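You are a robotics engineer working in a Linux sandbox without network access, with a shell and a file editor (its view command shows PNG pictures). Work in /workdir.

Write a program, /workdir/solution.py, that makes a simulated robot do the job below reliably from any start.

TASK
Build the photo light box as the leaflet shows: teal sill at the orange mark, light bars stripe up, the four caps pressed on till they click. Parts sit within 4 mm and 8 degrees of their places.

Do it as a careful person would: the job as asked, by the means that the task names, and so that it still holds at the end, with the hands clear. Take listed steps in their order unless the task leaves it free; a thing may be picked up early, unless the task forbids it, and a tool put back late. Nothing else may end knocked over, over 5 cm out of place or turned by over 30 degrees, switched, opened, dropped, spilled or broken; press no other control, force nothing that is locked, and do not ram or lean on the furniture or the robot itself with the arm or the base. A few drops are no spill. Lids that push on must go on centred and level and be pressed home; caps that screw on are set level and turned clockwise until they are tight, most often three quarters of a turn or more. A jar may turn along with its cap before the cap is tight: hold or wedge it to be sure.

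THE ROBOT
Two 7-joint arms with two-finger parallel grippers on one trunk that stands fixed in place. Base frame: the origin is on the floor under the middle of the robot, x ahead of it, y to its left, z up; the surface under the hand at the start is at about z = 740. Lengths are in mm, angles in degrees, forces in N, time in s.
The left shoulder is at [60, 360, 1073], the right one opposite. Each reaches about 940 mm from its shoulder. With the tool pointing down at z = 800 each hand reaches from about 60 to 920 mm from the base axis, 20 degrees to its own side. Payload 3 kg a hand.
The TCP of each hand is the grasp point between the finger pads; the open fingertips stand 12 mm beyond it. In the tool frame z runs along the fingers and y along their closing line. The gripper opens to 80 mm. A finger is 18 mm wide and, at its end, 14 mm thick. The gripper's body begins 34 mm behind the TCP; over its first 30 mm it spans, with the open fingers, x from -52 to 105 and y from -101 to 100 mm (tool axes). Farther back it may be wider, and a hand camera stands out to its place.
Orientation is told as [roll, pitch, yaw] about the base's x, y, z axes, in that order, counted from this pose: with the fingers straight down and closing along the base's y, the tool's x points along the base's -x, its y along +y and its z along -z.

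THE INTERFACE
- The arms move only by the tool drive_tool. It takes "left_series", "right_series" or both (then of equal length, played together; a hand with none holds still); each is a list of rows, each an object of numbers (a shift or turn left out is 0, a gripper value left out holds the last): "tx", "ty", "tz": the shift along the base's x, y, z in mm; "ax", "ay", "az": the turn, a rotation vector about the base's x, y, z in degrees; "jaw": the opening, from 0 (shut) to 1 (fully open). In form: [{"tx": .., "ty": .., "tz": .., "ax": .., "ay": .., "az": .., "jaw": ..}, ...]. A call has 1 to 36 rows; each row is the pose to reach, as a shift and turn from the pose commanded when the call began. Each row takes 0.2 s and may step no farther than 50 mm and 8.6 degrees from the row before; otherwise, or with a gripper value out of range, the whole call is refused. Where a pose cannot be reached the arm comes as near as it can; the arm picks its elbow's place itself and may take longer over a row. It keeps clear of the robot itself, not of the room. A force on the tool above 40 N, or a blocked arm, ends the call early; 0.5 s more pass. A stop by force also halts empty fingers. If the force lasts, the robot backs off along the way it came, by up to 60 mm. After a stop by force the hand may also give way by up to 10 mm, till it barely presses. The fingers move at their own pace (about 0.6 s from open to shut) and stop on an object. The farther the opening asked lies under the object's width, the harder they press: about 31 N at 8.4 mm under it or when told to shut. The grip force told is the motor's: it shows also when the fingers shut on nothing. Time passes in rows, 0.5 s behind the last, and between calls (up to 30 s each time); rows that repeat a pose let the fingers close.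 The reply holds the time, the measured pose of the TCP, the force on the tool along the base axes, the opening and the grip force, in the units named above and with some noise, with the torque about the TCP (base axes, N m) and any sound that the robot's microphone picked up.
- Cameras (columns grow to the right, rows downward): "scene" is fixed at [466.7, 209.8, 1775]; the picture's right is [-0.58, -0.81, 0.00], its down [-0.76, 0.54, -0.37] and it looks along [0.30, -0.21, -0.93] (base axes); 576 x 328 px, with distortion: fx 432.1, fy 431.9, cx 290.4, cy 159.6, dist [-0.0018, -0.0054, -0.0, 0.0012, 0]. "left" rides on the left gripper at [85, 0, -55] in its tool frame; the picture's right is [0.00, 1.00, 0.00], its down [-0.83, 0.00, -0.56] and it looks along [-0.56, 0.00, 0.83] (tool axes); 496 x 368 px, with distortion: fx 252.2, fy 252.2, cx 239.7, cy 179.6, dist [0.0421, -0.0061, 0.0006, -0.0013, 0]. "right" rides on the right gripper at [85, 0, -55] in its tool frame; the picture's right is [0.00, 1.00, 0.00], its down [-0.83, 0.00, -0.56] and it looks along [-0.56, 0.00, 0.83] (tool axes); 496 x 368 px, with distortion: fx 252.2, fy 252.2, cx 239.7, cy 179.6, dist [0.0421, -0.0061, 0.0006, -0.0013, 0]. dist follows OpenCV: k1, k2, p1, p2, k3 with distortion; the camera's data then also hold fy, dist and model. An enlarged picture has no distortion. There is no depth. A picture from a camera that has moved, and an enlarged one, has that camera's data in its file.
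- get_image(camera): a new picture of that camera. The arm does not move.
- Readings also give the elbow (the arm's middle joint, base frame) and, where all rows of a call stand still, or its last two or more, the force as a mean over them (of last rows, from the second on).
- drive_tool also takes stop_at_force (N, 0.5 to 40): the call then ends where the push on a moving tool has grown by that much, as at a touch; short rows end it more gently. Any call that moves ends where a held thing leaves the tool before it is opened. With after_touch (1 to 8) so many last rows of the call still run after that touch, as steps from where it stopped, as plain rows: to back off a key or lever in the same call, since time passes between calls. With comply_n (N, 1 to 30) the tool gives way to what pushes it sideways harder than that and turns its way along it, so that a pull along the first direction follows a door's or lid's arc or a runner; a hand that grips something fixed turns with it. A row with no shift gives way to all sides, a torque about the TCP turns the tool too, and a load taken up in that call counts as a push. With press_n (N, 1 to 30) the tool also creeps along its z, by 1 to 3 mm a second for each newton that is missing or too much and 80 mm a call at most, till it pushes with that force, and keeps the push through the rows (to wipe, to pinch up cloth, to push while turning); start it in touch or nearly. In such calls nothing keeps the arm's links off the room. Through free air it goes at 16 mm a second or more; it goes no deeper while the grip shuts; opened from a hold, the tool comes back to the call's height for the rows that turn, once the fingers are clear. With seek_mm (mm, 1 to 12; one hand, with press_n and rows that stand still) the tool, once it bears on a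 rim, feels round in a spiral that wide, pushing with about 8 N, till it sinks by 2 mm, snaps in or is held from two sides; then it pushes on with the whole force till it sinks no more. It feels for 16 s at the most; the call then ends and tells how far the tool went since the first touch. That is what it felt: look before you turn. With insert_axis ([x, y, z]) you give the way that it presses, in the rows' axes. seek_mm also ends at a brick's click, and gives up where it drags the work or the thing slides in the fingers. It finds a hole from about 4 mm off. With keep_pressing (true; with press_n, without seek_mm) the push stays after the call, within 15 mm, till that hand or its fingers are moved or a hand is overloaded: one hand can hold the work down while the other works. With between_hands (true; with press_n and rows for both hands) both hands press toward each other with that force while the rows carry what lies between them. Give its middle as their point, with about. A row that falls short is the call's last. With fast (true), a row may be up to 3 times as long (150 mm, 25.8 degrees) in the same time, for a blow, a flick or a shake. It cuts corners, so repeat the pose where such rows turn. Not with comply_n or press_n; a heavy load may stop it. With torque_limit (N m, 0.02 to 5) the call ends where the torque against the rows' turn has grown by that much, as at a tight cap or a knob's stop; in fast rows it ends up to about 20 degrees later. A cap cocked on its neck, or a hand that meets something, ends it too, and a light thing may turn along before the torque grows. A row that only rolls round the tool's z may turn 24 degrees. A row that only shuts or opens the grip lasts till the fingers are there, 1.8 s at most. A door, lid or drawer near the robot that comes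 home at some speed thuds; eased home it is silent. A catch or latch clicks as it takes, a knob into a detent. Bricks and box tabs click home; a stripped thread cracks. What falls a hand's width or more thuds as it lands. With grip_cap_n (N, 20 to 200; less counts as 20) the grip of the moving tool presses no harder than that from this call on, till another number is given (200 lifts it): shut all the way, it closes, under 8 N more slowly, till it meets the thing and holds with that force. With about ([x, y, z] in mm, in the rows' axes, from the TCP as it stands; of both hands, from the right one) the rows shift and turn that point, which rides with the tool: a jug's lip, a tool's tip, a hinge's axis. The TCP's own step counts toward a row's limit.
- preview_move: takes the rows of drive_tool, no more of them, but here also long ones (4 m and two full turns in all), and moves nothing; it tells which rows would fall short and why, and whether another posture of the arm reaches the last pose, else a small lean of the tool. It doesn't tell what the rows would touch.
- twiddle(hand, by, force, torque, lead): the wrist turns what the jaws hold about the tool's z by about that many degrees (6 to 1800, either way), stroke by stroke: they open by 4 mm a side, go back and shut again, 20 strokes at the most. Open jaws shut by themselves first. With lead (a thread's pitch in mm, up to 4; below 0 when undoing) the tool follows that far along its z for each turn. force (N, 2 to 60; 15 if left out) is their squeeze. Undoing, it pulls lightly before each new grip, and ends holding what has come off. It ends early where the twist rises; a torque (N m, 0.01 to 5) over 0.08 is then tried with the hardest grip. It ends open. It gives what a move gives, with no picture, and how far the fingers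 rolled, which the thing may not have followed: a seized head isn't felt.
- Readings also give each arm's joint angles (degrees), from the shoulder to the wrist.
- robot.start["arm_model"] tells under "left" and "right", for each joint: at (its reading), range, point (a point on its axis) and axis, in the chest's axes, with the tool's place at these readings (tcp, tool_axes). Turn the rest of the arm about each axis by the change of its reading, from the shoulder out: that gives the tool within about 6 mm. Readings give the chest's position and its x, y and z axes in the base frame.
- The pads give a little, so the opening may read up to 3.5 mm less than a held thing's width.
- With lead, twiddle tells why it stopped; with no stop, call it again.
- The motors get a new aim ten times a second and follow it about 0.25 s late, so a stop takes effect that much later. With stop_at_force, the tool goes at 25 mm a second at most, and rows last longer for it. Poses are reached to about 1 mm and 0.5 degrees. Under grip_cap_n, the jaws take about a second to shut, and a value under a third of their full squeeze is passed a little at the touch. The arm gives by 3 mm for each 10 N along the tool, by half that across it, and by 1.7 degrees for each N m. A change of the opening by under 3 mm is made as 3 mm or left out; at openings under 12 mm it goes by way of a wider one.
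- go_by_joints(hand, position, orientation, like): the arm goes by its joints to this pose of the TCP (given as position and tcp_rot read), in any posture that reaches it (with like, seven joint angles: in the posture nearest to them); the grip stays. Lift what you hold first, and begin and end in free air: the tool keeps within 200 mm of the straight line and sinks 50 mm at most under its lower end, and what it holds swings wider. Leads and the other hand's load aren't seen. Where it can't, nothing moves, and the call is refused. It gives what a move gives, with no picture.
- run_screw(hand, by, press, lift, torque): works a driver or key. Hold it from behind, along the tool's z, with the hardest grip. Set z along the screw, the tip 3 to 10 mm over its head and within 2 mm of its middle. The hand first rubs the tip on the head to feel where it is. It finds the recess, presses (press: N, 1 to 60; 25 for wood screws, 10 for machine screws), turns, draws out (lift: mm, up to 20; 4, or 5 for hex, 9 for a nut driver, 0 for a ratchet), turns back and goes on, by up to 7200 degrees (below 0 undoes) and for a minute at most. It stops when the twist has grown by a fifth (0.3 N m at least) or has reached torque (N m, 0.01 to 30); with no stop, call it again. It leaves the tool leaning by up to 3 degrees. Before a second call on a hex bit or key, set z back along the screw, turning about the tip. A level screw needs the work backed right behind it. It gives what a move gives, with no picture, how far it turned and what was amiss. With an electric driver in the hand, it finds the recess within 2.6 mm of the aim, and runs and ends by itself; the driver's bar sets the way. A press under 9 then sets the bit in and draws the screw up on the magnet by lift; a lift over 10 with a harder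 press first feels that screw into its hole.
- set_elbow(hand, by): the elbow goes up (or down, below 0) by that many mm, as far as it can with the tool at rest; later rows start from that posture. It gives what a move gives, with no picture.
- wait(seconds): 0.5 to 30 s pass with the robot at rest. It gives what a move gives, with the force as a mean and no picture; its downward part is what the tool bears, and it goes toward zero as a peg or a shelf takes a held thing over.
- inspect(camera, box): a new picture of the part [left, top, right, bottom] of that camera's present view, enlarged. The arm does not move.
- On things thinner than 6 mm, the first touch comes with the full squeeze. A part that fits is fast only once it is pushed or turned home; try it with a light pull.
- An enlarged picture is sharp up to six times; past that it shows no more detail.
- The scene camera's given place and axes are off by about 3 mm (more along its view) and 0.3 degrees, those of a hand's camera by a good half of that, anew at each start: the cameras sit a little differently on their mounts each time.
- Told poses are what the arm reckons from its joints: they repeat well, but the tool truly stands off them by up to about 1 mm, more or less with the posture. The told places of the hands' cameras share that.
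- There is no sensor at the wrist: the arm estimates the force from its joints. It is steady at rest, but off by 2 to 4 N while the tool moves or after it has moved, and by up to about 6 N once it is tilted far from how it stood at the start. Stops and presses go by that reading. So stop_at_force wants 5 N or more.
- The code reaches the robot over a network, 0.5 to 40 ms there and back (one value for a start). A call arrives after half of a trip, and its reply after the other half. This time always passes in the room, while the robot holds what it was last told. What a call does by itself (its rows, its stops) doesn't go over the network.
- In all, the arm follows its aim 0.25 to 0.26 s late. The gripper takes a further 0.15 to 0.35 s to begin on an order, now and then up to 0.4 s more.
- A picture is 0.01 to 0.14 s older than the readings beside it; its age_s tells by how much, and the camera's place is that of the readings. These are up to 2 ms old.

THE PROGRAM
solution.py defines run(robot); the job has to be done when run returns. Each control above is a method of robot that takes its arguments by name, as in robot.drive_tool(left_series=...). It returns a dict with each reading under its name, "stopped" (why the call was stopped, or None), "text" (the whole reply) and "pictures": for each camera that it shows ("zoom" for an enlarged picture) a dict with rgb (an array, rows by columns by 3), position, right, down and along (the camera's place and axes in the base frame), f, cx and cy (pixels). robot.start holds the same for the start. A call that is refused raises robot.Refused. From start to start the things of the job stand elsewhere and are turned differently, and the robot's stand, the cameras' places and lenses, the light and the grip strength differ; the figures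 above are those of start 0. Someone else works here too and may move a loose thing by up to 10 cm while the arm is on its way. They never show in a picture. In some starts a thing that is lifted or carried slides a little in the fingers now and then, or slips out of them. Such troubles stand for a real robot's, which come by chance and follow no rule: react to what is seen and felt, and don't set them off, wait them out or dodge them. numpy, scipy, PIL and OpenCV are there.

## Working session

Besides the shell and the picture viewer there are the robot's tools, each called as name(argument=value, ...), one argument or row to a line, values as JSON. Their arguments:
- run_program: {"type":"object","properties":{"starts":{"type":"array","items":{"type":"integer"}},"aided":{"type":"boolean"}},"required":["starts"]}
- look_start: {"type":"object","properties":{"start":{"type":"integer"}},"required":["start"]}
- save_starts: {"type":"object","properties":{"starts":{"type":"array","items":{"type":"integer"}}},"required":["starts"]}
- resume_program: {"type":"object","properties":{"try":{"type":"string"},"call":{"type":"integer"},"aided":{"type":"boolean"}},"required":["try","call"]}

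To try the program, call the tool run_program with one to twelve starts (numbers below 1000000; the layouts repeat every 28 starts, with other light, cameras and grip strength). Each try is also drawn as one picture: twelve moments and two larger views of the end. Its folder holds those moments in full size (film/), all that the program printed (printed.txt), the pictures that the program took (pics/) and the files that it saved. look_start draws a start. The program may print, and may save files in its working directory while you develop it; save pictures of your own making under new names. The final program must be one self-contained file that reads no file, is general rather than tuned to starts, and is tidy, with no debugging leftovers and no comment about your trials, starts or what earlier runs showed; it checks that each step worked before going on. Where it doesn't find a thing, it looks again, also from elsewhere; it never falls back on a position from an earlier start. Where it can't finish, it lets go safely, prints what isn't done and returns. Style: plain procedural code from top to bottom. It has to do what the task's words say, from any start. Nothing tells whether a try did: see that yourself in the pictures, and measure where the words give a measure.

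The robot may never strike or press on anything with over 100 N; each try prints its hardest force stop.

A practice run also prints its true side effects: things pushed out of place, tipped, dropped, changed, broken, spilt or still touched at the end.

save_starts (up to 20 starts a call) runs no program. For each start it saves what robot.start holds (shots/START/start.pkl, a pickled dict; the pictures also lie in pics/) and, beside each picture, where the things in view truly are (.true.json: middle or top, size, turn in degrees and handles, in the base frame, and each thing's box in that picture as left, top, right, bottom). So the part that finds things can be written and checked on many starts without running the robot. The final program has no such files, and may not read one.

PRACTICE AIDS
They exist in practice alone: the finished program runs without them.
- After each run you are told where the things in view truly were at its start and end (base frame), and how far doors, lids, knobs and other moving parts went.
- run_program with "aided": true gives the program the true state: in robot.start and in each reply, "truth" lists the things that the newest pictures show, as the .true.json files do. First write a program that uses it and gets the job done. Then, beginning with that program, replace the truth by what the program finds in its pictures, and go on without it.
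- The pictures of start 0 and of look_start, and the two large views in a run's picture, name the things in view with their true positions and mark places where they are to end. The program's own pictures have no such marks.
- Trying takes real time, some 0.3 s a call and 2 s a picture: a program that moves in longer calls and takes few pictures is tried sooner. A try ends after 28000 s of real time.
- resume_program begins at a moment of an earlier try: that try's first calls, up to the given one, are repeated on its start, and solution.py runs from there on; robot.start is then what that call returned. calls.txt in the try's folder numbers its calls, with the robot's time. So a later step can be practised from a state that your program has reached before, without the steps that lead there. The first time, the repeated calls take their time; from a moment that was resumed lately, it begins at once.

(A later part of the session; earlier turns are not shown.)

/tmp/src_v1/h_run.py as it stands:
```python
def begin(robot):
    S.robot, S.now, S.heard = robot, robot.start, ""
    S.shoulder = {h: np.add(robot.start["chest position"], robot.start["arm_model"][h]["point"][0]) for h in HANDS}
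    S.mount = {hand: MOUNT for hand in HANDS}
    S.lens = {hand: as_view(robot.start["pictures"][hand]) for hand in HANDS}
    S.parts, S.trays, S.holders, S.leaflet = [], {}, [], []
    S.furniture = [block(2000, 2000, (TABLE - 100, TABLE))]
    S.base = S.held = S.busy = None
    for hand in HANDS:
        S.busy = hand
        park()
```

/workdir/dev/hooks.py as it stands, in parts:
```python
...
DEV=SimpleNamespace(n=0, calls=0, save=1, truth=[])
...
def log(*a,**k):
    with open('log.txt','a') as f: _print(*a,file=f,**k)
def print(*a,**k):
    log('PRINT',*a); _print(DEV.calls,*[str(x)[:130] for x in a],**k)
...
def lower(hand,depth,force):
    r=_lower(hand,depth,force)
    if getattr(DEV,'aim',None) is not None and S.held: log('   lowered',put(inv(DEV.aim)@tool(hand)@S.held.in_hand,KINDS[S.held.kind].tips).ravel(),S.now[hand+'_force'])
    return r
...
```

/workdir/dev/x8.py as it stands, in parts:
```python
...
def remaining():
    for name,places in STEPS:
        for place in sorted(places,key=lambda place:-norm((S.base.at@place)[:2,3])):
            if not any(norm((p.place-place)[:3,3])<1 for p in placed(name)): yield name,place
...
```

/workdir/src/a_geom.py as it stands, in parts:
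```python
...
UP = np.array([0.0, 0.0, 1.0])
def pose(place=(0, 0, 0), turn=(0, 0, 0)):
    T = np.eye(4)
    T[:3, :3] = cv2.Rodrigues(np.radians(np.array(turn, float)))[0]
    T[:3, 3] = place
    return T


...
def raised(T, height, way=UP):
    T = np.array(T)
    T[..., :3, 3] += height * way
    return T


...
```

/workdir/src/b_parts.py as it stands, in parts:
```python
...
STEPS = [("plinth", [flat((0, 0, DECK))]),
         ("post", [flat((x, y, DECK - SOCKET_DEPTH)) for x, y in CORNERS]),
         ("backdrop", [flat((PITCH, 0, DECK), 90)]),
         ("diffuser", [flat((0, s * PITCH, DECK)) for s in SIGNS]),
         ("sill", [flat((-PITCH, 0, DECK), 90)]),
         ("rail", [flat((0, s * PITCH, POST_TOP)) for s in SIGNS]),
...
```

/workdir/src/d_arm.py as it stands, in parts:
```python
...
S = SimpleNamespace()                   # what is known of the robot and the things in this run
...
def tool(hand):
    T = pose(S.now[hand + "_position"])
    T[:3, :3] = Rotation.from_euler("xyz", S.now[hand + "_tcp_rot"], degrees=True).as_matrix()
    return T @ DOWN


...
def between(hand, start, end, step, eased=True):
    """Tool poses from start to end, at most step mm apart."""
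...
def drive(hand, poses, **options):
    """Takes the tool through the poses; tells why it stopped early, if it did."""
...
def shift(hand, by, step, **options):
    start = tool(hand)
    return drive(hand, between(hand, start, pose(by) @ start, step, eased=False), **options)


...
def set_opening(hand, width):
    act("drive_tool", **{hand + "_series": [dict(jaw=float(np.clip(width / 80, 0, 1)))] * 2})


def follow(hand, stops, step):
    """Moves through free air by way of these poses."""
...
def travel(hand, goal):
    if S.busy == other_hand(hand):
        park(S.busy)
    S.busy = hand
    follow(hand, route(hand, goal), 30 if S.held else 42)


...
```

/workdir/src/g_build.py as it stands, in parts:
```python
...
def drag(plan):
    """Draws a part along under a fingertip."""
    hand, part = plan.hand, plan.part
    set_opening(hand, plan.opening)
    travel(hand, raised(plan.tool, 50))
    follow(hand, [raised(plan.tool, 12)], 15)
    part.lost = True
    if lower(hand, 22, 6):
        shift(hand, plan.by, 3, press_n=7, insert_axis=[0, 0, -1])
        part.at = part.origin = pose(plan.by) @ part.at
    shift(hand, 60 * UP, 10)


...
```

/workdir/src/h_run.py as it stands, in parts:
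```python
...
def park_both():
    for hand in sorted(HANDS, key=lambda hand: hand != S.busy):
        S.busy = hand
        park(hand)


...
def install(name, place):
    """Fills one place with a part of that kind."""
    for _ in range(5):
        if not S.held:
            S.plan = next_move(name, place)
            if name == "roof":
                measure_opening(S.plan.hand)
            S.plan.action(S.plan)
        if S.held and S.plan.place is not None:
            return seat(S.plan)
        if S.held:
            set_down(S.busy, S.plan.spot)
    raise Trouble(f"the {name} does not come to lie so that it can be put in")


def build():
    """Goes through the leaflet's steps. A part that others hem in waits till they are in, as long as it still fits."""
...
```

```bash
cd /workdir && cat dev/x12.py dev/x8.py dev/x9.py dev/force.py dev/hooks.py dev/sum.sh dev/build.sh; ls; ls runs 2>/dev/null | tail -20
```

```text
DEV.save=0
def where(hand,part):
    DEV.truth=[]; overlook(part.at[:3,3],0); picture(S.busy,[])
    m=put(part.at,CZ[part.kind]*UP); t=min([u for u in DEV.truth if u['name']==NAME[part.kind]],key=lambda u:norm(u['centre']-m)); return t
def job(robot):
    begin(robot); persist(park_both); persist(survey)
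    for hand in S.hands: persist(calibrate,hand)
    for name in TRAYS: persist(take_stock,name)
    rng=np.random.default_rng(int(abs(S.base.at[0,3]*1000))%100000)
    for name in ('plinth','cap','roof'):
        part=loose(name)[0]
        for k in range(5):
            ways=ways_to_touch(part); middle,half,rnd=KINDS[name].solids[0]
            for _ in range(300):
                by=put(flat((0,0,0),rng.uniform(0,360)),(30,0,0)); way=ways[rng.integers(len(ways))]
                path=np.array([pose(t*by) for t in np.linspace(0,1,9)])
                room=gaps((path@raised(part.at,3)@middle)[:,None],half[None],S.furniture+part_solids([part]))
                if room.min()>2 and norm((pose(by)@part.at-part.origin)[:3,3])<35 and in_reach(way.hand,path@way.tool).all() and clearance(way.hand,raised(path@way.tool,2),way.opening,leave_out=[part]).min()>3: break
            else: continue
            a=where(way.hand,part); o=part.origin
            drag(SimpleNamespace(part=part,by=by,**vars(way))); b=where(way.hand,part); d=np.subtract(b['centre'],a['centre'])
            log(f"PRINT {name} open {way.opening} tilt {180-tilt_of(way.tool):.0f} dir in tool {unit(by)@way.tool[:3,:3]} moved {d@unit(by):.0f} aside {np.cross(unit(by),d)[2]:.0f} tilt {b['tilt']}")
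            part.origin=o; part.lost=False; part.at=flat((*b['centre'][:2],b['centre'][2]-CZ[name]),b['yaw'])
    park_both()
DEV.save=1
def remaining():
    for name,places in STEPS:
        for place in sorted(places,key=lambda place:-norm((S.base.at@place)[:2,3])):
            if not any(norm((p.place-place)[:3,3])<1 for p in placed(name)): yield name,place
def job(robot):
    t=robot.wait(seconds=0.5)['time']; best=None
    for l in open('/workdir/dev/resume.txt').read().strip().split('\n'):
        path,n=l.split(); path='/workdir/runs/'+path
        d=os.path.dirname(path); c=int(path.split('_')[-1][:-4])
        tc=float([x for x in open(d+'/calls.txt') if x.split()[0]==str(c)][0].split()[1])
        if best is None or abs(tc+1-t)<best[0]: best=(abs(tc+1-t),path,int(n),c)
    log('RESUME',best); restore(robot,best[1]); DEV.calls+=1; rest()
    for name,place in list(remaining())[:best[2]]:
        try: persist(install,name,place)
        except Trouble as t: print('GAVE UP',name,t); log('== gave up',DEV.calls); return
    park_both(); print('END')
DEV.save=1; DEV.odds=dict(post=0.5); DEV.last='post'; DEV.rows=(2,25)
STEPS[:]=STEPS[:[n for n,_ in STEPS].index(DEV.last)+1]
def persist(step,*arguments):
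    for S.attempt in range(5):
        try:
            if S.attempt: back_off()
            if S.base and S.base.lost: find_base_again()
            return step(*arguments)
        except Stuck: log('PRINT stuck',DEV.calls); raise
        except Trouble as trouble:
            log('PRINT again',trouble); last=trouble
    raise last
DEV.arm=None; DEV.rng=None; DEV.times={}; DEV.odds={}; DEV.seed=0; DEV.rows=(2,16)
_act2=act
def act(name,**a):
    key=S.busy and S.busy+'_series'
    if DEV.arm is not None and name=='drive_tool' and S.held and list(a)==[key] and len(a[key])>3 and 'tx' in a[key][0]:
        rows=a[key]; k=DEV.arm
        if k>=len(rows): DEV.arm-=len(rows); return _act2(name,**a)
        DEV.arm=None; rows=rows[:k+2]
        for r in rows[max(k-3,0):]: r['jaw']=min(1,(KINDS[S.held.kind].width+6)/80)
        _act2(name,**{key:rows}); log('FORCED DROP',S.held.kind,k,DEV.calls)
        return _act2(name,**{key:[dict(jaw=0)]*2})
    return _act2(name,**a)
_seat2=seat
def seat(plan):
    if DEV.rng is None: DEV.rng=np.random.default_rng(int(abs(S.base.at[0,3]*1000))%100000+DEV.seed)
    p=plan.part
    if getattr(p,'dropped',0)<DEV.times.get(p.kind,1) and DEV.rng.random()<DEV.odds.get(p.kind,0):
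        p.dropped=getattr(p,'dropped',0)+1; DEV.arm=int(DEV.rng.integers(*DEV.rows))
    try: _seat2(plan)
    finally: DEV.arm=None

# ======== dev hooks
import pickle, time, sys, os, traceback
np.set_printoptions(precision=2, suppress=True, linewidth=200)
DEV=SimpleNamespace(n=0, calls=0, save=1, truth=[])
_fit=fit
NAME=dict(base='light box base',plinth='show plinth',post='grooved post',backdrop='backdrop panel',diffuser='diffuser panel',sill='front sill',rail='side rail',bar='light bar',cap='corner cap',roof='diffuser roof')
CZ=dict(base=22,plinth=11,post=79.5,backdrop=52.5,diffuser=52.5,sill=14,rail=4,bar=5,cap=7,roof=13)
_print=print
def log(*a,**k):
    with open('log.txt','a') as f: _print(*a,file=f,**k)
def print(*a,**k):
    log('PRINT',*a); _print(DEV.calls,*[str(x)[:130] for x in a],**k)
def slim(v): return dict({k:x for k,x in v.items() if isinstance(k,str)},image=v['image'].astype(np.uint8))
def state(): return dict({k:v for k,v in vars(S).items() if k not in('robot','now','lens')},plan=None)
def draw_fit(views,outline,T):
    ims=[]
    for v in views:
        im=np.clip(v['image'],0,255).astype(np.uint8).copy()
        p=edge_points(v,outline,T)
        if len(p['pixels']):
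            o,cl=nearest_edges(p,0.4); ok=cl*np.exp(-0.5*(o/(1.8*max(0.5,0.12*p['scale'])))**2)>0.4
            for u,k in zip(p['pixels'],ok): cv2.circle(im,(int(round(u[0]*16)),int(round(u[1]*16))),14,(0,255,0) if k else (255,0,255),-1,cv2.LINE_AA,4)
        ims.append(im)
    return np.hstack([i[:min(len(j) for j in ims)] for i in ims])[...,::-1]
def fit(views, outline, guess, spread, search=None, pivot=np.eye(4)):
    T,s=_fit(views,outline,guess,spread,search,pivot)
    fr=sys._getframe(1); fr=fr.f_back if fr.f_code.co_name.startswith('<') else fr
    who=fr.f_code.co_name
    if who=='best_fit' or (who=='follow_slide' and s<0.3 and len(fr.f_locals['slides'])>1): return T,s
    DEV.n+=1; c=inv(guess@pivot)@T@pivot
    log(f'  fit{DEV.n} {who} sup {s:.2f} at {T[:3,3]} d {c[:3,3]} {turn_of(c)}')
    if DEV.save:
        cv2.imwrite(f'fit{DEV.n:03d}.jpg',draw_fit(views,outline,T))
        pickle.dump(dict(views=[slim(v) for v in views],guess=guess,spread=spread,search=search,who=who,T=T,held=S.held,piv=pivot,kind=[k for k in KINDS if KINDS[k].outline is outline]),open(f'fit{DEV.n:03d}.pkl','wb')) if DEV.save==2 else None
    return T,s
_act=act
def act(name, **a):
    DEV.calls+=1; r=_act(name,**a)
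    if 'left_position' in r and name not in('inspect','get_image'):
        open('joints.txt','a').write(f"{DEV.calls} {name} "+' '.join(f"{r[h+'_position']} {r[h+'_tcp_rot']} {r[h+'_joint angles']} {r[h+'_force']} {r[h+'_grip_width']}" for h in HANDS if h==S.busy)+'\n')
    if r.get('stopped'): log('  STOP',DEV.calls,r['stopped'].split('; the commanded')[0])
    if 'truth' in r and name in('inspect','get_image'):
        tr=r['truth']; tr=tr['things'] if isinstance(tr,dict) else tr; DEV.truth+=tr
        open('truth.txt','a').write(f"{DEV.calls} fit{DEV.n+1} t{r.get('time')} held {S.held.kind if S.held else None}: "+'; '.join(f"{t['name']} {t['centre']} {t['yaw']} {t['tilt']}" for t in tr)+'\n')
    for l in r['text'].split('\n'):
        if any(w in l for w in('sound','click','thud','short','heard')): log('  TEXT',DEV.calls,l)
    return r
def checkpoint(tag):
    d=state(); d['lens']={h:dict(slim(v),image=np.zeros(v['image'].shape,np.uint8)) for h,v in S.lens.items()}
    pickle.dump(d,open(f'state_{DEV.calls}.pkl','wb')); log('== checkpoint',tag,'call',DEV.calls,'t',S.now['time'])
def restore(robot,path):
    vars(S).update(pickle.load(open(path,'rb'))); S.robot=robot; S.now=robot.start
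    DEV.calls=int(path.split('_')[-1][:-4])
    if 'left_position' not in S.now: rest()
_fetch=fetch
def fetch(plan):
    log('PLAN' if plan.place is not None else 'SHIFT',plan.part.kind,plan.hand,round(plan.cost,1),plan.way.lean,plan.way.pads[:3,3],plan.skew,getattr(plan,'fall',0)); _fetch(plan)
_lower=lower
def lower(hand,depth,force):
    r=_lower(hand,depth,force)
    if getattr(DEV,'aim',None) is not None and S.held: log('   lowered',put(inv(DEV.aim)@tool(hand)@S.held.in_hand,KINDS[S.held.kind].tips).ravel(),S.now[hand+'_force'])
    return r
_insert=insert
def insert(plan,aim):
    DEV.aim=aim
    try:
        ok=_insert(plan,aim)
        if not ok: picture(plan.hand,[],put(tool(plan.hand)@plan.part.in_hand,KINDS[plan.part.kind].tips),25); log('   MISS',DEV.calls)
        return ok
    finally: DEV.aim=None
_install=install
def install(name,place):
    _install(name,place); checkpoint(name)
_looks_at=looks_at
def looks_at(*a):
    r=_looks_at(*a); DEV.looks.append((a,[[slim(v) for v in vs] for vs in r])); return r
_find_again=find_again
def find_again(part):
    DEV.looks=[]; DEV.truth=[]; before=pickle.dumps((state(),part)); c=DEV.calls; t=time.time(); checkpoint('lost '+part.kind)
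    try: _find_again(part); m=put(part.at,CZ[part.kind]*UP); tr=min([u for u in DEV.truth if u['name']==NAME[part.kind]],key=lambda u:norm(u['centre']-m),default=None); log('FOUND',part.kind,m,'tilt',round(tilt_of(part.at)),f'{time.time()-t:.0f}s',tr and ('err',m-tr['centre'],tr['tilt'])); checkpoint('found '+part.kind)
    finally: pickle.dump(dict(before=before,looks=DEV.looks,truth=DEV.truth,found=None if part.lost else part.at),open(f'lost_{c}_{part.kind}.pkl','wb'))
job=_run=run
def run(robot):
    try: job(robot)
    except Exception as e:
        log(traceback.format_exc()); _print('CRASH',repr(e))
        act('get_image',camera='scene')
        for h in HANDS: act('get_image',camera=h)
_salvage=salvage
def salvage(plan):
    w=plan.way; T=plan.part.at@grip_of(w)
    log('GRAB',plan.part.kind,plan.hand,f'cost {plan.cost:.0f} skew {w.skew} lean {w.lean} depth {w.depth} rise {w.rise:.0f} upright {w.upright} open {w.opening:.0f} tooltilt {180-tilt_of(T):.0f} edge',(plan.part.at@w.edge)[:3,3],'call',DEV.calls); _salvage(plan); log('SALVAGED',DEV.calls)
_hand_over=hand_over
def hand_over(grip):
    log('HANDOVER',S.busy,DEV.calls); _hand_over(grip); log('  handed',opening(S.busy))
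_choose=choose
def choose(parts,place):
    t=time.time()
    try: return _choose(parts,place)
    finally:
        if time.time()-t>5: log(f'  choose took {time.time()-t:.0f}s')

_drag=drag
def drag(plan):
    log('DRAG',plan.part.kind,plan.hand,'by',plan.by,'open',plan.opening,'tooltilt',round(180-tilt_of(plan.tool)),'call',DEV.calls); _drag(plan)
#!/bin/bash
for d in /workdir/runs/$1_*; do echo "== $(basename $d)"; grep -E "PRINT|MISS|FOUND|FORCED|SHIFT|DRAG|GRAB|SALVAGED|HANDOVER|handed|took|Traceback|Error|passed its limit" $d/log.txt | sed -e 's/PRINT //' -e 's/Trying again: //' -e 's/array//g' | grep -v "slipped out" | cut -c1-150 | uniq -c | sed 's/^ *1 //'; done
#!/bin/bash
cd /workdir; cat src/*.py > solution.py
for f in "$@"; do cat $f >> solution.py; done
python3 -c "import runpy;assert 'run' in runpy.run_path('solution.py');print('built')"
python3 -m pyflakes solution.py 2>/dev/null | grep -v "redefinition\|imported but" | head
dev
m.png
m0.png
m1.png
m2.png
o1.txt
o2.txt
pics
runs
shots
solution.py
src
start0
029_start66
029_start67
029_start68
030_start62
030_start63
030_start69
030_start70
030_start71
030_start72
030_start73
030_start74
031_start75
031_start84
031_start86
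031_start87
031_start89
031_start91
032_start84
033_start63
033_start64
```

```bash
cd /workdir && grep -E "PRINT|STOP" runs/033_*/log.txt | cut -c1-220; sed -n 1,5p runs/033_start63/joints.txt; grep -n "DRAG" runs/033_start63/log.txt | head -3
```

```text
runs/033_start63/log.txt:  STOP 72 stopped in row 11 (right hand): the force on the tool changed by as much as was asked
runs/033_start63/log.txt:PRINT plinth open 80 tilt 0 dir in tool [-1.    0.02  0.  ] moved 15 aside -1 tilt 0
runs/033_start63/log.txt:  STOP 86 stopped in row 11 (right hand): the force on the tool changed by as much as was asked
runs/033_start63/log.txt:PRINT plinth open 80 tilt 0 dir in tool [ 0.83 -0.56 -0.  ] moved 9 aside 0 tilt 0
runs/033_start63/log.txt:  STOP 99 stopped in row 11 (left hand): the force on the tool changed by as much as was asked
runs/033_start63/log.txt:  STOP 100 stopped in row 4 (left hand): the force on the tool passed its limit at 40 N (the readings are from after the stop)
runs/033_start63/log.txt:PRINT plinth open 0 tilt 0 dir in tool [-0.66 -0.75  0.  ] moved 4 aside 0 tilt 0
runs/033_start63/log.txt:  STOP 113 stopped in row 12 (right hand): the force on the tool changed by as much as was asked
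runs/033_start63/log.txt:PRINT plinth open 80 tilt 0 dir in tool [-0.08 -1.    0.  ] moved 14 aside -1 tilt 0
runs/033_start63/log.txt:  STOP 127 stopped in row 11 (right hand): the force on the tool changed by as much as was asked
runs/033_start63/log.txt:PRINT plinth open 80 tilt 18 dir in tool [-0.38 -0.9  -0.21] moved 2 aside 1 tilt 0
runs/033_start63/log.txt:  STOP 141 stopped in row 11 (right hand): the force on the tool changed by as much as was asked
runs/033_start63/log.txt:PRINT cap open 80 tilt 18 dir in tool [ 0.65 -0.7   0.3 ] moved 0 aside 1 tilt 0
runs/033_start63/log.txt:  STOP 153 stopped in row 11 (right hand): the force on the tool changed by as much as was asked
runs/033_start63/log.txt:PRINT roof open 80 tilt 0 dir in tool [-0.21 -0.98  0.  ] moved 16 aside 0 tilt 0
runs/033_start63/log.txt:  STOP 165 stopped in row 12 (right hand): the force on the tool changed by as much as was asked
runs/033_start63/log.txt:PRINT roof open 0 tilt 18 dir in tool [-0.22 -0.95  0.2 ] moved 21 aside 1 tilt 0
runs/033_start63/log.txt:  STOP 178 stopped in row 11 (right hand): the force on the tool changed by as much as was asked
runs/033_start63/log.txt:PRINT roof open 80 tilt 0 dir in tool [ 0.04  1.   -0.  ] moved 5 aside -0 tilt 0
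runs/033_start63/log.txt:  STOP 190 stopped in row 11 (right hand): the force on the tool changed by as much as was asked
runs/033_start63/log.txt:PRINT roof open 80 tilt 0 dir in tool [-0.51 -0.86  0.  ] moved 19 aside 0 tilt 0
runs/033_start63/log.txt:  STOP 202 stopped in row 11 (right hand): the force on the tool changed by as much as was asked
runs/033_start63/log.txt:PRINT roof open 0 tilt 0 dir in tool [ 0.99 -0.13 -0.  ] moved 14 aside -1 tilt 0
runs/033_start64/log.txt:  STOP 70 stopped in row 11 (left hand): the force on the tool changed by as much as was asked
runs/033_start64/log.txt:PRINT plinth open 80 tilt 0 dir in tool [-1.   -0.03  0.  ] moved 4 aside -0 tilt 0
runs/033_start64/log.txt:  STOP 83 stopped in row 11 (right hand): the force on the tool changed by as much as was asked
runs/033_start64/log.txt:PRINT plinth open 0 tilt 18 dir in tool [ 0.97  0.05 -0.25] moved 24 aside -1 tilt 0
runs/033_start64/log.txt:  STOP 96 stopped in row 11 (left hand): the force on the tool changed by as much as was asked
runs/033_start64/log.txt:PRINT plinth open 0 tilt 0 dir in tool [-0.83  0.55  0.  ] moved 24 aside -2 tilt 0
runs/033_start64/log.txt:  STOP 109 stopped in row 11 (left hand): the force on the tool changed by as much as was asked
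runs/033_start64/log.txt:PRINT plinth open 0 tilt 0 dir in tool [-0.75  0.66  0.  ] moved 20 aside -1 tilt 0
runs/033_start64/log.txt:  STOP 122 stopped in row 11 (left hand): the force on the tool changed by as much as was asked
runs/033_start64/log.txt:PRINT plinth open 0 tilt 18 dir in tool [ 0.57 -0.79 -0.2 ] moved 28 aside 0 tilt 0
runs/033_start64/log.txt:  STOP 137 stopped in row 11 (right hand): the force on the tool changed by as much as was asked
runs/033_start64/log.txt:  STOP 138 stopped in row 6 (right hand): the force on the tool passed its limit at 40 N (the readings are from after the stop)
runs/033_start64/log.txt:PRINT cap open 0 tilt 0 dir in tool [-0.94 -0.35  0.  ] moved 0 aside 0 tilt 0
runs/033_start64/log.txt:  STOP 150 stopped in row 11 (right hand): the force on the tool changed by as much as was asked
runs/033_start64/log.txt:PRINT roof open 0 tilt 0 dir in tool [ 0.18  0.98 -0.  ] moved 19 aside 1 tilt 0
runs/033_start64/log.txt:  STOP 163 stopped in row 12 (right hand): the force on the tool changed by as much as was asked
runs/033_start64/log.txt:PRINT roof open 0 tilt 18 dir in tool [-0.86 -0.4   0.31] moved 21 aside -0 tilt 0
runs/033_start64/log.txt:  STOP 176 stopped in row 11 (right hand): the force on the tool changed by as much as was asked
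runs/033_start64/log.txt:PRINT roof open 0 tilt 0 dir in tool [ 0.99  0.13 -0.  ] moved 11 aside 0 tilt 0
runs/033_start64/log.txt:  STOP 189 stopped in row 11 (right hand): the force on the tool changed by as much as was asked
runs/033_start64/log.txt:PRINT roof open 80 tilt 18 dir in tool [ 0.09  0.97 -0.24] moved 14 aside 0 tilt 0
runs/033_start64/log.txt:  STOP 201 stopped in row 11 (right hand): the force on the tool changed by as much as was asked
runs/033_start64/log.txt:PRINT roof open 80 tilt 0 dir in tool [ 0.88  0.48 -0.  ] moved 13 aside -2 tilt 0
1 drive_tool [629.3, 512.7, 1072.7] [0.1, 0.1, 15.1] [-5.1, 7.2, -10.3, 109.2, 1.4, 63.8, -0.9] [-1.3, -0.7, -1.1] 79.9
2 drive_tool [630.0, -513.1, 1072.7] [0.1, -0.2, -15.0] [-0.8, 7.3, -14.9, 109.4, 2.2, 63.3, -1.6] [-0.6, 0.1, 0.3] 79.9
3 drive_tool [605.9, 276.2, 1079.9] [0.0, -0.1, -8.7] [7.0, 0.4, 1.7, 116.7, 0.0, 62.8, 0.0] [-0.7, -0.4, -1.9] 79.9
4 wait [605.9, 276.5, 1079.9] [-0.1, -0.1, -8.7] [7.0, 0.4, 1.7, 116.7, 0.0, 62.8, 0.0] [-0.5, -0.5, -2.1] 79.9
16 drive_tool [629.7, 512.7, 1072.8] [-0.1, 0.0, 15.0] [-5.5, 7.2, -10.0, 109.2, 1.6, 63.7, -1.1] [-1.6, -1.4, -1.9] 79.9
35:DRAG plinth right by [14.38 26.33  0.  ] open 80 tooltilt 0 call 67
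38:DRAG plinth right by [-24.85 -16.8    0.  ] open 80 tooltilt 0 call 81
41:DRAG plinth left by [ 19.77 -22.56   0.  ] open 0 tooltilt 0 call 95
```

```bash
cd /workdir && awk '$1>=70 && $1<=74 || $1>=97&&$1<=101 || $1>=125&&$1<=129 || $1>=139&&$1<=143' runs/033_start63/joints.txt | sed -e 's/\[[^]]*, [^]]*, [^]]*, [^]]*, [^]]*, [^]]*, [^]]*\]//'; awk '$1>=135&&$1<=139' runs/033_start64/joints.txt | sed -e 's/\[[^]]*, [^]]*, [^]]*, [^]]*, [^]]*, [^]]*, [^]]*\]//'
```

```text
70 drive_tool [546.2, 121.9, 830.8] [-0.3, 0.0, 59.9]  [0.0, -2.3, 0.1] 79.9
71 drive_tool [546.4, 121.4, 794.2] [0.1, 0.0, 59.8]  [0.9, -1.3, 3.3] 79.9
72 drive_tool [545.9, 121.5, 781.9] [0.0, 0.1, 59.8]  [-0.4, -0.5, 1.7] 79.9
73 drive_tool [560.9, 146.8, 781.7] [-0.3, 0.1, 59.5]  [-2.4, -4.8, 5.4] 79.9
74 drive_tool [560.4, 147.7, 839.6] [0.1, 0.0, 59.8]  [0.5, -2.8, -1.9] 79.9
97 drive_tool [579.2, 112.1, 831.5] [0.1, -0.2, 0.1]  [-0.1, -0.7, -0.7] 0.0
98 drive_tool [578.8, 112.6, 793.8] [0.1, -0.2, 0.1]  [-1.9, 0.4, -0.6] 0.0
99 drive_tool [579.0, 112.7, 782.3] [0.1, -0.2, 0.1]  [-2.6, -0.7, -0.7] 0.0
100 drive_tool [583.4, 107.9, 782.1] [0.1, -0.1, 0.0]  [-1.9, -1.2, -1.3] 0.0
101 drive_tool [583.2, 108.0, 842.5] [0.1, -0.1, 0.0]  [-1.7, -2.1, -1.3] 0.0
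125 drive_tool [580.3, 58.3, 830.1] [6.3, 16.9, 20.8]  [-0.6, -1.8, 0.2] 79.9
126 drive_tool [581.2, 58.1, 792.5] [6.3, 16.9, 20.8]  [-0.1, -1.2, 2.0] 79.9
127 drive_tool [581.8, 58.6, 779.6] [6.4, 16.9, 20.8]  [-0.4, -1.4, 1.8] 79.9
128 drive_tool [602.4, 37.8, 779.5] [7.2, 16.6, 21.5]  [-2.4, 2.4, 7.3] 79.9
129 drive_tool [602.2, 35.4, 836.5] [6.5, 16.7, 21.2]  [-1.1, 0.6, -1.2] 79.9
139 drive_tool [743.1, -366.5, 833.6] [-9.2, 15.3, 58.6]  [-0.7, -1.2, 0.4] 79.9
140 drive_tool [743.4, -366.7, 795.4] [-9.2, 15.3, 58.6]  [0.0, -1.1, 1.2] 79.9
141 drive_tool [744.0, -366.4, 783.8] [-9.1, 15.3, 58.6]  [-1.5, -0.1, 1.4] 79.9
142 drive_tool [753.1, -394.4, 778.7] [-9.6, 15.1, 58.7]  [-2.3, 1.9, 3.8] 79.9
143 drive_tool [752.2, -396.2, 836.2] [-9.2, 15.3, 58.6]  [-0.3, -0.5, -1.3] 79.9
135 drive_tool [738.0, -347.4, 824.0] [-0.2, 0.0, 0.1]  [-0.1, -1.9, 1.0] 0.0
136 drive_tool [738.5, -348.4, 785.8] [-0.2, 0.0, -0.4]  [0.1, -2.0, -0.4] 0.0
137 drive_tool [738.3, -348.2, 774.2] [-0.2, 0.1, -0.4]  [-1.1, -1.0, 1.2] 0.0
138 drive_tool [749.2, -352.2, 774.2] [-0.1, 0.2, -0.3]  [-0.2, -1.5, 1.3] 9.9
139 drive_tool [749.5, -351.6, 833.5] [-0.1, 0.2, -0.3]  [-0.7, -2.3, -1.6] 0.0
```

```bash
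cd /workdir && python3 - <<'E'
s=open('dev/x12.py').read()
s=s.replace("DEV.save=0\n","""DEV.save=0
def drag(plan):
    hand, part = plan.hand, plan.part
    set_opening(hand, plan.opening)
    travel(hand, raised(plan.tool, 50))
    follow(hand, [raised(plan.tool, 12)], 15)
    part.lost = True
    if lower(hand, 22, 6):
        start=tool(hand); low=raised(start,-DEV.depth)
        drive(hand,[low]*2+between(hand,low,pose(plan.by)@low,DEV.step,eased=False)+[pose(plan.by)@low])
        DEV.f=S.now[hand+'_force']
        part.at = part.origin = pose(plan.by) @ part.at
    shift(hand, 60 * UP, 10)
""",1)
s=s.replace("for k in range(5):","for k in range(6):\n            DEV.depth=(1.5,3,5)[k%3]; DEV.step=(2,6)[k//3]; DEV.f=None")
s=s.replace("{name} open","{name} depth {DEV.depth} step {DEV.step} f {DEV.f} open")
open('dev/x13.py','w').write(s)
E
dev/build.sh dev/hooks.py dev/x13.py
```

```text
built
```

run_program(
  starts=[63,64],
  aided=true,
)

```text
start 63: the program ran to its end; ended at 292 s after 153 calls; force stops 0; side effects: none; picture: runs/034_start63/film.png
truly, at the start (base frame, mm): light box base middle [764.0, -91.0, 762.0], turned -92.0 degrees; show plinth middle [578.0, 97.0, 759.0], turned 112.0 degrees; grooved post middle [829.0, 71.0, 827.0], turned -96.0 degrees; grooved post middle [856.0, -262.0, 827.0], turned -91.0 degrees; grooved post middle [759.0, 78.0, 827.0], turned -96.0 degrees; grooved post middle [786.0, -261.0, 827.0], turned -91.0 degrees; backdrop panel middle [848.0, 237.0, 800.0], turned -96.0 degrees; diffuser panel middle [793.0, 242.0, 800.0], turned -96.0 degrees; diffuser panel middle [739.0, 248.0, 800.0], turned -96.0 degrees; front sill middle [687.0, 253.0, 762.0], turned -96.0 degrees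; side rail middle [637.0, 237.0, 760.0], turned -96.0 degrees; light bar middle [646.0, -370.0, 761.0], turned -91.0 degrees; side rail middle [585.0, 242.0, 760.0], turned -96.0 degrees; light bar middle [594.0, -369.0, 761.0], turned -91.0 degrees; diffuser roof middle [810.0, -418.0, 761.0], turned -91.0 degrees; corner cap middle [725.0, -279.0, 755.0], turned 95.0 degrees
truly, at the end (base frame, mm): light box base middle [764.0, -91.0, 762.0], turned -92.0 degrees; show plinth middle [578.0, 97.0, 759.0], turned 112.0 degrees; grooved post middle [829.0, 71.0, 827.0], turned -96.0 degrees; grooved post middle [856.0, -262.0, 827.0], turned -91.0 degrees; grooved post middle [759.0, 78.0, 827.0], turned -96.0 degrees; grooved post middle [786.0, -260.0, 827.0], turned -91.0 degrees; backdrop panel middle [848.0, 237.0, 800.0], turned -96.0 degrees; diffuser panel middle [793.0, 242.0, 800.0], turned -96.0 degrees; diffuser panel middle [739.0, 248.0, 800.0], turned -96.0 degrees; front sill middle [687.0, 253.0, 762.0], turned -96.0 degrees; side rail middle [637.0, 237.0, 760.0], turned -96.0 degrees; light bar middle [646.0, -370.0, 761.0], turned -91.0 degrees; side rail middle [585.0, 242.0, 760.0], turned -96.0 degrees; light bar middle [594.0, -369.0, 761.0], turned -91.0 degrees; diffuser roof middle [809.0, -411.0, 761.0], turned -90.0 degrees; corner cap middle [726.0, -278.0, 755.0], turned 95.0 degrees

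start 64: the program ran to its end; ended at 424 s after 232 calls; force stops 0; side effects: none; picture: runs/034_start64/film.png
truly, at the start (base frame, mm): light box base middle [757.0, -50.0, 762.0], turned -85.0 degrees; show plinth middle [676.0, 154.0, 759.0], turned 60.0 degrees; grooved post middle [889.0, 131.0, 827.0], turned -96.0 degrees; grooved post middle [886.0, -199.0, 827.0], turned -87.0 degrees; grooved post middle [819.0, 138.0, 827.0], turned -96.0 degrees; grooved post middle [816.0, -202.0, 827.0], turned -87.0 degrees; backdrop panel middle [908.0, 297.0, 800.0], turned -96.0 degrees; diffuser panel middle [853.0, 303.0, 800.0], turned -96.0 degrees; diffuser panel middle [798.0, 308.0, 800.0], turned -96.0 degrees; front sill middle [746.0, 314.0, 762.0], turned -96.0 degrees; side rail middle [696.0, 298.0, 760.0], turned -96.0 degrees; light bar middle [683.0, -320.0, 761.0], turned -87.0 degrees; side rail middle [645.0, 303.0, 760.0], turned -96.0 degrees; light bar middle [631.0, -323.0, 761.0], turned -87.0 degrees; diffuser roof middle [850.0, -358.0, 761.0], turned -87.0 degrees; corner cap middle [752.0, -240.0, 755.0], turned 60.0 degrees
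truly, at the end (base frame, mm): light box base middle [757.0, -50.0, 762.0], turned -85.0 degrees; show plinth middle [650.0, 136.0, 759.0], turned 59.0 degrees; grooved post middle [889.0, 131.0, 827.0], turned -96.0 degrees; grooved post middle [886.0, -199.0, 827.0], turned -88.0 degrees; grooved post middle [819.0, 138.0, 827.0], turned -96.0 degrees; grooved post middle [816.0, -202.0, 827.0], turned -88.0 degrees; backdrop panel middle [907.0, 297.0, 800.0], turned -96.0 degrees; diffuser panel middle [852.0, 303.0, 800.0], turned -96.0 degrees; diffuser panel middle [798.0, 308.0, 800.0], turned -96.0 degrees; front sill middle [746.0, 314.0, 762.0], turned -96.0 degrees; side rail middle [697.0, 298.0, 760.0], turned -96.0 degrees; light bar middle [683.0, -320.0, 761.0], turned -88.0 degrees; side rail middle [645.0, 303.0, 760.0], turned -96.0 degrees; light bar middle [631.0, -323.0, 761.0], turned -88.0 degrees; diffuser roof middle [864.0, -357.0, 761.0], turned -89.0 degrees; corner cap middle [752.0, -240.0, 755.0], turned 60.0 degrees
```

```bash
cd /workdir && grep -hE "PRINT" runs/034_*/log.txt | cut -c1-220
```

```text
PRINT cap depth 1.5 step 2 f [1.0, -1.8, 1.2] open 80 tilt 18 dir in tool [-0.57  0.82 -0.  ] moved -1 aside -1 tilt 0
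PRINT roof depth 1.5 step 2 f [-0.8, 5.3, 6.5] open 0 tilt 0 dir in tool [-0.08 -1.    0.  ] moved 19 aside 1 tilt 0
PRINT roof depth 3 step 2 f [2.4, -6.1, 6.5] open 0 tilt 0 dir in tool [-1.    0.06  0.  ] moved 10 aside -2 tilt 0
PRINT roof depth 5 step 2 f [-0.5, -6.7, 7.6] open 0 tilt 0 dir in tool [-0.43 -0.9   0.  ] moved 18 aside -2 tilt 0
PRINT roof depth 1.5 step 6 f [-5.7, -1.6, 4.6] open 80 tilt 0 dir in tool [-0.34  0.94  0.  ] moved 3 aside -1 tilt 0
PRINT roof depth 3 step 6 f [-2.5, 4.8, 5.7] open 0 tilt 0 dir in tool [ 0.96  0.26 -0.  ] moved 26 aside 1 tilt 0
PRINT roof depth 5 step 6 f [2.8, -6.8, 7.2] open 80 tilt 0 dir in tool [-0.99 -0.11  0.  ] moved 25 aside -0 tilt 0
PRINT plinth depth 1.5 step 2 f [-0.6, -0.6, -1.1] open 80 tilt 18 dir in tool [ 0.   -0.98  0.18] moved 0 aside 0 tilt 0
PRINT plinth depth 3 step 2 f [0.9, -1.6, 3.9] open 0 tilt 18 dir in tool [ 0.62  0.77 -0.15] moved 26 aside -0 tilt 0
PRINT plinth depth 5 step 2 f [1.0, -6.4, 7.6] open 0 tilt 0 dir in tool [ 0.94  0.35 -0.  ] moved 22 aside -2 tilt 0
PRINT plinth depth 1.5 step 6 f [-1.5, 3.3, 4.3] open 0 tilt 18 dir in tool [ 0.99  0.09 -0.11] moved 25 aside -0 tilt 0
PRINT plinth depth 3 step 6 f [3.0, -1.5, 5.4] open 80 tilt 18 dir in tool [0.76 0.58 0.3 ] moved 26 aside -2 tilt 0
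PRINT plinth depth 5 step 6 f [-0.4, 1.4, 8.3] open 80 tilt 18 dir in tool [-0.11 -0.99 -0.08] moved 31 aside 1 tilt 0
PRINT cap depth 1.5 step 2 f [0.4, -2.1, 3.1] open 80 tilt 0 dir in tool [-1.   -0.02  0.  ] moved 0 aside 0 tilt 0
PRINT roof depth 1.5 step 2 f [-3.1, -4.7, 3.6] open 80 tilt 18 dir in tool [-0.41  0.91 -0.12] moved 14 aside -3 tilt 0
PRINT roof depth 3 step 2 f [0.0, 1.0, 4.1] open 0 tilt 18 dir in tool [ 0.62 -0.76 -0.2 ] moved 6 aside 0 tilt 0
PRINT roof depth 5 step 2 f [-1.3, 5.1, 7.0] open 0 tilt 18 dir in tool [ 0.93 -0.35  0.06] moved 21 aside 2 tilt 0
PRINT roof depth 1.5 step 6 f [-1.1, -4.7, 3.1] open 80 tilt 0 dir in tool [ 1.   -0.03 -0.  ] moved 14 aside 0 tilt 0
PRINT roof depth 3 step 6 f [2.1, -6.2, 5.7] open 80 tilt 18 dir in tool [-0.62  0.73 -0.28] moved 26 aside -1 tilt 0
PRINT roof depth 5 step 6 f [-0.9, 3.4, 7.9] open 0 tilt 18 dir in tool [-0.66 -0.74 -0.13] moved 27 aside 1 tilt 0
```

```bash
cd /workdir && cat dev/sub.py && python3 - <<'E'
s=open('src/g_build.py').read()
old="""        shift(hand, plan.by, 3, press_n=7, insert_axis=[0, 0, -1])
"""
new="""        low = raised(tool(hand), -5)
        drive(hand, [low] * 2 + between(hand, low, pose(plan.by) @ low, 6, eased=False))
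"""
assert old in s
open('src/g_build.py','w').write(s.replace(old,new))
s=open('src/h_run.py').read()
open('src/h_run.py','w').write(s.replace("    for _ in range(5):\n        if not S.held:","    for _ in range(8):\n        if not S.held:"))
s=open('dev/x8.py').read()
i=s.index("    for name,place in list(remaining())")
s=s[:i]+"""    todo=list(remaining())[:best[2]]
    STEPS[:]=[(n,[p for m,p in todo if m==n]) for n,_ in STEPS]
    try: build()
    except Trouble as t: print('GAVE UP',t); log('== gave up',DEV.calls); return
    park_both(); print('END')
"""
open('dev/x8.py','w').write(s)
E
cat > dev/resume.txt <<'E'
028_start56/state_248.pkl 5
028_start57/state_249.pkl 5
028_start60/state_238.pkl 5
E
dev/build.sh dev/hooks.py dev/x8.py; grep -n "checkpoint" runs/028_start56/log.txt | tail -4;  grep -n "checkpoint" runs/028_start57/log.txt | tail -3; grep -n "checkpoint" runs/028_start60/log.txt | tail -3
```

```text
def sub(path, old, new):
    s=open(path).read(); assert s.count(old)==1,(path,old,s.count(old)); open(path,'w').write(s.replace(old,new))
def cut(path, start, end, new):
    s=open(path).read(); a=s.index(start); b=s.index(end,a) if end else len(s); open(path,'w').write(s[:a]+new+s[b:])
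built
284:== checkpoint found rail call 940 t 1488.0
289:== checkpoint lost rail call 948 t 1511.3
291:== checkpoint found rail call 973 t 1544.0
297:== checkpoint gave up call 979 t 1560.6
275:== checkpoint lost rail call 894 t 1413.7
277:== checkpoint found rail call 919 t 1445.3
283:== checkpoint gave up call 925 t 1461.7
325:== checkpoint lost bar call 1022 t 1598.2
327:== checkpoint found bar call 1053 t 1647.8
340:== checkpoint bar call 1087 t 1715.8
```

resume_program(
  try="028_start56",
  call=248,
  aided=true,
)

```text
start 56: the program ran to its end; ended at 801 s after 320 calls; force stops 0; side effects: none; picture: runs/035_start56/film.png
truly, at the start (base frame, mm): light box base middle [710.0, -37.0, 762.0], turned -98.0 degrees; show plinth middle [743.0, 143.0, 759.0], turned 163.0 degrees; grooved post middle [872.0, 124.0, 827.0], turned -92.0 degrees; grooved post middle [855.0, -198.0, 827.0], turned -90.0 degrees; grooved post middle [802.0, 126.0, 827.0], turned -92.0 degrees; grooved post middle [785.0, -198.0, 827.0], turned -90.0 degrees; backdrop panel middle [880.0, 291.0, 800.0], turned -92.0 degrees; diffuser panel middle [825.0, 293.0, 800.0], turned -92.0 degrees; diffuser panel middle [770.0, 295.0, 800.0], turned -92.0 degrees; front sill middle [718.0, 296.0, 762.0], turned -92.0 degrees; side rail middle [669.0, 277.0, 760.0], turned -92.0 degrees; light bar middle [647.0, -310.0, 761.0], turned -90.0 degrees; side rail middle [617.0, 279.0, 760.0], turned -92.0 degrees; light bar middle [595.0, -310.0, 761.0], turned -90.0 degrees; diffuser roof middle [812.0, -355.0, 761.0], turned -90.0 degrees; corner cap middle [772.0, -233.0, 755.0], turned -12.0 degrees
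truly, at the end (base frame, mm): light box base middle [666.0, -18.0, 762.0], turned -97.0 degrees; show plinth middle [666.0, -18.0, 783.0], turned 106.0 degrees; grooved post middle [582.0, -83.0, 825.0], turned -97.0 degrees; grooved post middle [601.0, 66.0, 825.0], turned -7.0 degrees; grooved post middle [750.0, 47.0, 825.0], turned -97.0 degrees; grooved post middle [731.0, -102.0, 825.0], turned -97.0 degrees; backdrop panel middle [741.0, -27.0, 824.0], turned -97.0 degrees; diffuser panel middle [657.0, -93.0, 824.0], turned -7.0 degrees; diffuser panel middle [675.0, 56.0, 824.0], turned -7.0 degrees; front sill middle [592.0, -9.0, 786.0], turned -97.0 degrees; side rail middle [671.0, 277.0, 760.0], turned -92.0 degrees; light bar middle [647.0, -310.0, 761.0], turned -90.0 degrees; side rail middle [675.0, 57.0, 882.0], turned -7.0 degrees; light bar middle [595.0, -310.0, 761.0], turned -90.0 degrees; diffuser roof middle [812.0, -355.0, 761.0], turned -90.0 degrees; corner cap middle [772.0, -233.0, 755.0], turned -12.0 degrees
283 Trying again: the backdrop is not where it was.
455 Trying again: the backdrop is not where it was.
568 END
```

```bash
cd /workdir && dev/sum.sh 035; grep -E "PLAN|checkpoint|STOP" runs/035_start56/log.txt | cut -c1-150 | head -40; cat dev/x7.py
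```

```text
== 035_start56
FOUND backdrop [882.2  292.93 768.77] tilt 92 13s ('err', ([-6.8 ,  3.93,  5.77]), 90)
GRAB backdrop left cost 35 skew 65 lean -20 depth 7 rise 124 upright False open 39 tooltilt 32 edge [910.17 361.51 770.89] call 277
the backdrop is not where it was.
FOUND backdrop [888.38 289.77 762.98] tilt 91 15s ('err', ([-0.62,  0.77, -0.02]), 90)
FOUND backdrop [882.28 290.72 764.97] tilt 92 15s ('err', ([-6.72,  1.72,  1.97]), 90)
GRAB backdrop left cost 17 skew -60 lean 0 depth 7 rise 89 upright True open 30 tooltilt 28 edge [829.88 293.13 767.08] call 442
the backdrop is not where it was.
FOUND backdrop [889.19 289.82 762.99] tilt 90 15s ('err', ([ 0.19,  0.82, -0.01]), 90)
GRAB backdrop left cost 21 skew -65 lean 0 depth 7 rise 95 upright True open 33 tooltilt 25 edge [836.74 292.25 763.06] call 485
SALVAGED 507
END
== checkpoint lost backdrop call 250 t 332.1
== checkpoint found backdrop call 277 t 356.1
== checkpoint lost backdrop call 285 t 375.4
== checkpoint found backdrop call 313 t 402.2
== checkpoint lost backdrop call 313 t 402.2
== checkpoint found backdrop call 340 t 431.6
PLAN diffuser left 0.2 0 [ 0.  0. 95.] 0 0
== checkpoint diffuser call 373 t 488.5
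PLAN diffuser left 0.2 0 [ 0.  0. 95.] 0 0
== checkpoint diffuser call 407 t 540.7
PLAN sill left 16.3 10 [-30.   0.  23.] 0 30
== checkpoint sill call 442 t 592.0
== checkpoint lost backdrop call 457 t 632.5
== checkpoint found backdrop call 485 t 661.5
  STOP 499 stopped in row 20 (left hand): the force on the tool changed by as much as was asked
== checkpoint backdrop call 534 t 751.2
PLAN rail left 1.4 0 [0. 0. 4.] 0 0
== checkpoint rail call 566 t 796.1
DEV.save=2
```

```bash
cd /workdir && cat src/c_fit.py && cat src/*.py > /tmp/all.py && awk 'length>120{print FILENAME": "FNR": "length}' src/*.py | wc -l; python3 - <<'E'
import re
s=open('/tmp/all.py').read()
for m in re.finditer(r'^(?:def (\w+)|(\w+) = )',s,re.M):
    n=m.group(1) or m.group(2)
    if len(re.findall(r'\b'+n+r'\b',s))<2: print('unused',n)
E
python3 -m pyflakes /tmp/all.py; df -h /workdir | tail -1; du -sh runs
```

```text
# ---------------------------------------------------------------- fitting edges to pictures

def project(view, points):
    q = (np.asarray(points, float) - view["eye"][:3, 3]) @ view["eye"][:3, :3]
    depth = np.maximum(q[..., 2], 1e-3)
    x, y = np.clip(q[..., 0] / depth, -3, 3), np.clip(q[..., 1] / depth, -3, 3)
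    if view["dist"] is not None:
        k1, k2, p1, p2, k3 = view["dist"]
        r = np.minimum(x * x + y * y, 2)
        s = 1 + r * (k1 + r * (k2 + r * k3))
        x, y = x * s + 2 * p1 * x * y + p2 * (r + 2 * x * x), y * s + p1 * (r + 2 * y * y) + 2 * p2 * x * y
    return np.stack([x * view["f"] + view["cx"], y * view["f"] + view["cy"]], -1)


def inside(view, pixels, border):
    size = np.array(view["image"].shape[1::-1])
    return ((pixels > border) & (pixels < size - 1 - border)).all(-1)


def sample(image, pixels):
    pixels = pixels.astype(np.float32)
    return cv2.remap(image, pixels[..., 0], pixels[..., 1], cv2.INTER_LINEAR, borderMode=cv2.BORDER_REPLICATE)


def slopes(view, blur):
    """The picture's colour gradients along its rows and columns at that scale; if faint, against those about them."""
    blur = round(float(np.clip(blur, 0.7, 5)) * 2 + 0.01) / 2
    if blur not in view:
        image = cv2.GaussianBlur(view["image"], (0, 0), blur)
        view[blur] = [cv2.Sobel(image, cv2.CV_32F, a, 1 - a, ksize=1) * (blur + 0.5) for a in (1, 0)]
        if view.get("faint"):
            around = cv2.GaussianBlur(np.hypot(*norm(view[blur])), (0, 0), 12)
            view[blur] = np.array(view[blur]) * 14 / (3 + around[..., None])
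    return view[blur]


def edge_strength(view, blur, pixels, across):
    """The step in colour at these pixels, taken across each point's edge."""
    gx, gy = slopes(view, blur)
    return norm(sample(gx, pixels) * across[:, None, None, 0] + sample(gy, pixels) * across[:, None, None, 1])


def edge_points(view, outline, T):
    """The visible points of an outline: their pixels, normals and motion with the pose."""
    eye = view["eye"][:3, 3]
    rows, own = outline(put(inv(T), eye))
    world = put(T, rows[:, :3])
    pixels = project(view, world)
    keep = inside(view, pixels, 4)
    keep[keep] = ~(hidden(eye, world[keep], moved(T, own), -0.2) | hidden(eye, world[keep], view["cover"], 0.8))
    rows, pixels = rows[keep], pixels[keep]
    along = project(view, put(T, rows[:, :3] + 0.01 * rows[:, 3:])) - pixels
    along /= np.maximum(norm(along), 1e-9)[:, None]
    motion = np.stack([project(view, put(T @ pose(d[:3], d[3:]), rows[:, :3])) - pixels
                       for d in 0.01 * np.eye(6)], -1) * 100
    scale = view["f"] / np.median(norm(world[keep] - eye)) if keep.any() else 1.0
    return dict(view=view, rows=rows, pixels=pixels, along=along, across=along[:, ::-1] * (-1, 1), motion=motion, scale=scale)


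def nearest_edges(points, reach):
    """For each point, how far across its edge the picture's edge lies, and how clear that is."""
    reach = max(reach * points["scale"], 2.0)
    steps = np.arange(-np.ceil(reach) - 1, np.ceil(reach) + 1.1, 0.5)
    line = points["pixels"][:, None] + steps[None, :, None] * points["across"][:, None]
    stride = max(0.4 * points["scale"], 1.0) * points["along"][:, None]
    strength = sum(edge_strength(points["view"], 0.12 * points["scale"], line + k * stride, points["across"])
                   for k in (-1, 0, 1)) / 3
    before, middle, after = strength[:, :-2], strength[:, 1:-1], strength[:, 2:]
    merit = np.sqrt(middle) * ((middle >= before) & (middle > after)) / (1 + (steps[1:-1] / reach) ** 2)
    pick = np.arange(len(merit)), merit.argmax(1)
    bend = np.minimum(before[pick] - 2 * middle[pick] + after[pick], -1e-6)
    offset = steps[1:-1][pick[1]] + 0.25 * np.clip((before[pick] - after[pick]) / bend, -1, 1)
    return offset, np.clip((middle[pick] - 6) / 24, 0, 1) * (merit[pick] > 0)


def refine(views, outline, guess, spread, change, reaches):
    """Improves a change of pose by robust least squares; also gives the share of edges that agree."""
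    for reach in reaches:
        normal = np.diag(1 / np.maximum(spread, 1e-4) ** 2)
        pull = -normal @ change
        weight = count = 0.0
        for view in views:
            points = edge_points(view, outline, guess @ pose(change[:3], change[3:]))
            if not len(points["pixels"]):
                continue
            offset, clear = nearest_edges(points, reach)
            slope = np.einsum("ni,nij->nj", points["across"], points["motion"])
            noise = max(0.5, 0.12 * points["scale"])
            w = clear / (1 + (offset / max(noise, 0.35 * reach * points["scale"])) ** 2) / (2.5 * noise) ** 2
            normal += slope.T @ (slope * w[:, None])
            pull += slope.T @ (offset * w)
            weight += (clear * np.exp(-0.5 * (offset / (1.8 * noise)) ** 2)).sum()
            count += len(offset)
        change = change + np.linalg.solve(normal, pull)
    return change, weight / max(count, 12, 25 * len(views) - 25)


def about(outline, pivot):
    """The same outline, told in a frame that stands at the pivot."""
    back = inv(pivot)

    def turned(eye):
        rows, solids = outline(put(pivot, eye))
        return np.c_[put(back, rows[:, :3]), rows[:, 3:] @ back[:3, :3].T], moved(back, solids)
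    return turned


def fit(views, outline, guess, spread, search=None, pivot=np.eye(4)):
    """The pose near a guess at which an outline matches the pictures best.

    spread: how far the guess may be off (mm and degrees, in the pivot's axes); search: the same for a wider,
    coarse search that comes first. Gives the pose and the share of edges that agree.
    """
    spread, outline, guess = np.array(spread, float), about(outline, pivot), guess @ pivot
    starts = [np.zeros(6)]
    if search is not None:
        search = np.array(search, float)
        sets = [p for p in (edge_points(v, outline, guess) for v in views) if len(p["pixels"])]
        random = np.random.default_rng(0)
        tries, size = random.uniform(-1, 1, (3000, 6)) * search, search / 8
        for blur in (0.7, 0.4, 0.25):
            score = np.zeros(len(tries))
            for p in sets:
                some = slice(None, None, len(p["pixels"]) // 120 + 1)
                pixels = p["pixels"][some, None] + np.einsum("nij,kj->nki", p["motion"][some], tries)
                strength = edge_strength(p["view"], blur * p["scale"], pixels, p["across"][some])
                score += (strength / (strength + 40)).sum(0) * some.step
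            starts = []
            for candidate in tries[np.argsort(-score)[:400]]:
                if len(starts) < 5 and all((np.abs(candidate - s) > search / 6).any() for s in starts):
                    starts.append(candidate)
            tries = np.repeat(starts, 200, 0) + random.normal(size=(200 * len(starts), 6)) * size
            size = size / 2.5
        spread = np.maximum(spread, search)
    results = [refine(views, outline, guess, spread, s, (1.2, 0.8, 0.6)) for s in starts]
    change = max(results, key=lambda r: r[1])[0]
    change, support = refine(views, outline, guess, spread, change, (0.5, 0.4, 0.4))
    return guess @ pose(change[:3], change[3:]) @ inv(pivot), support


20
/dev/vda        252G   16G   66G  20% /
15G	runs
python3.13: No module named pyflakes
```

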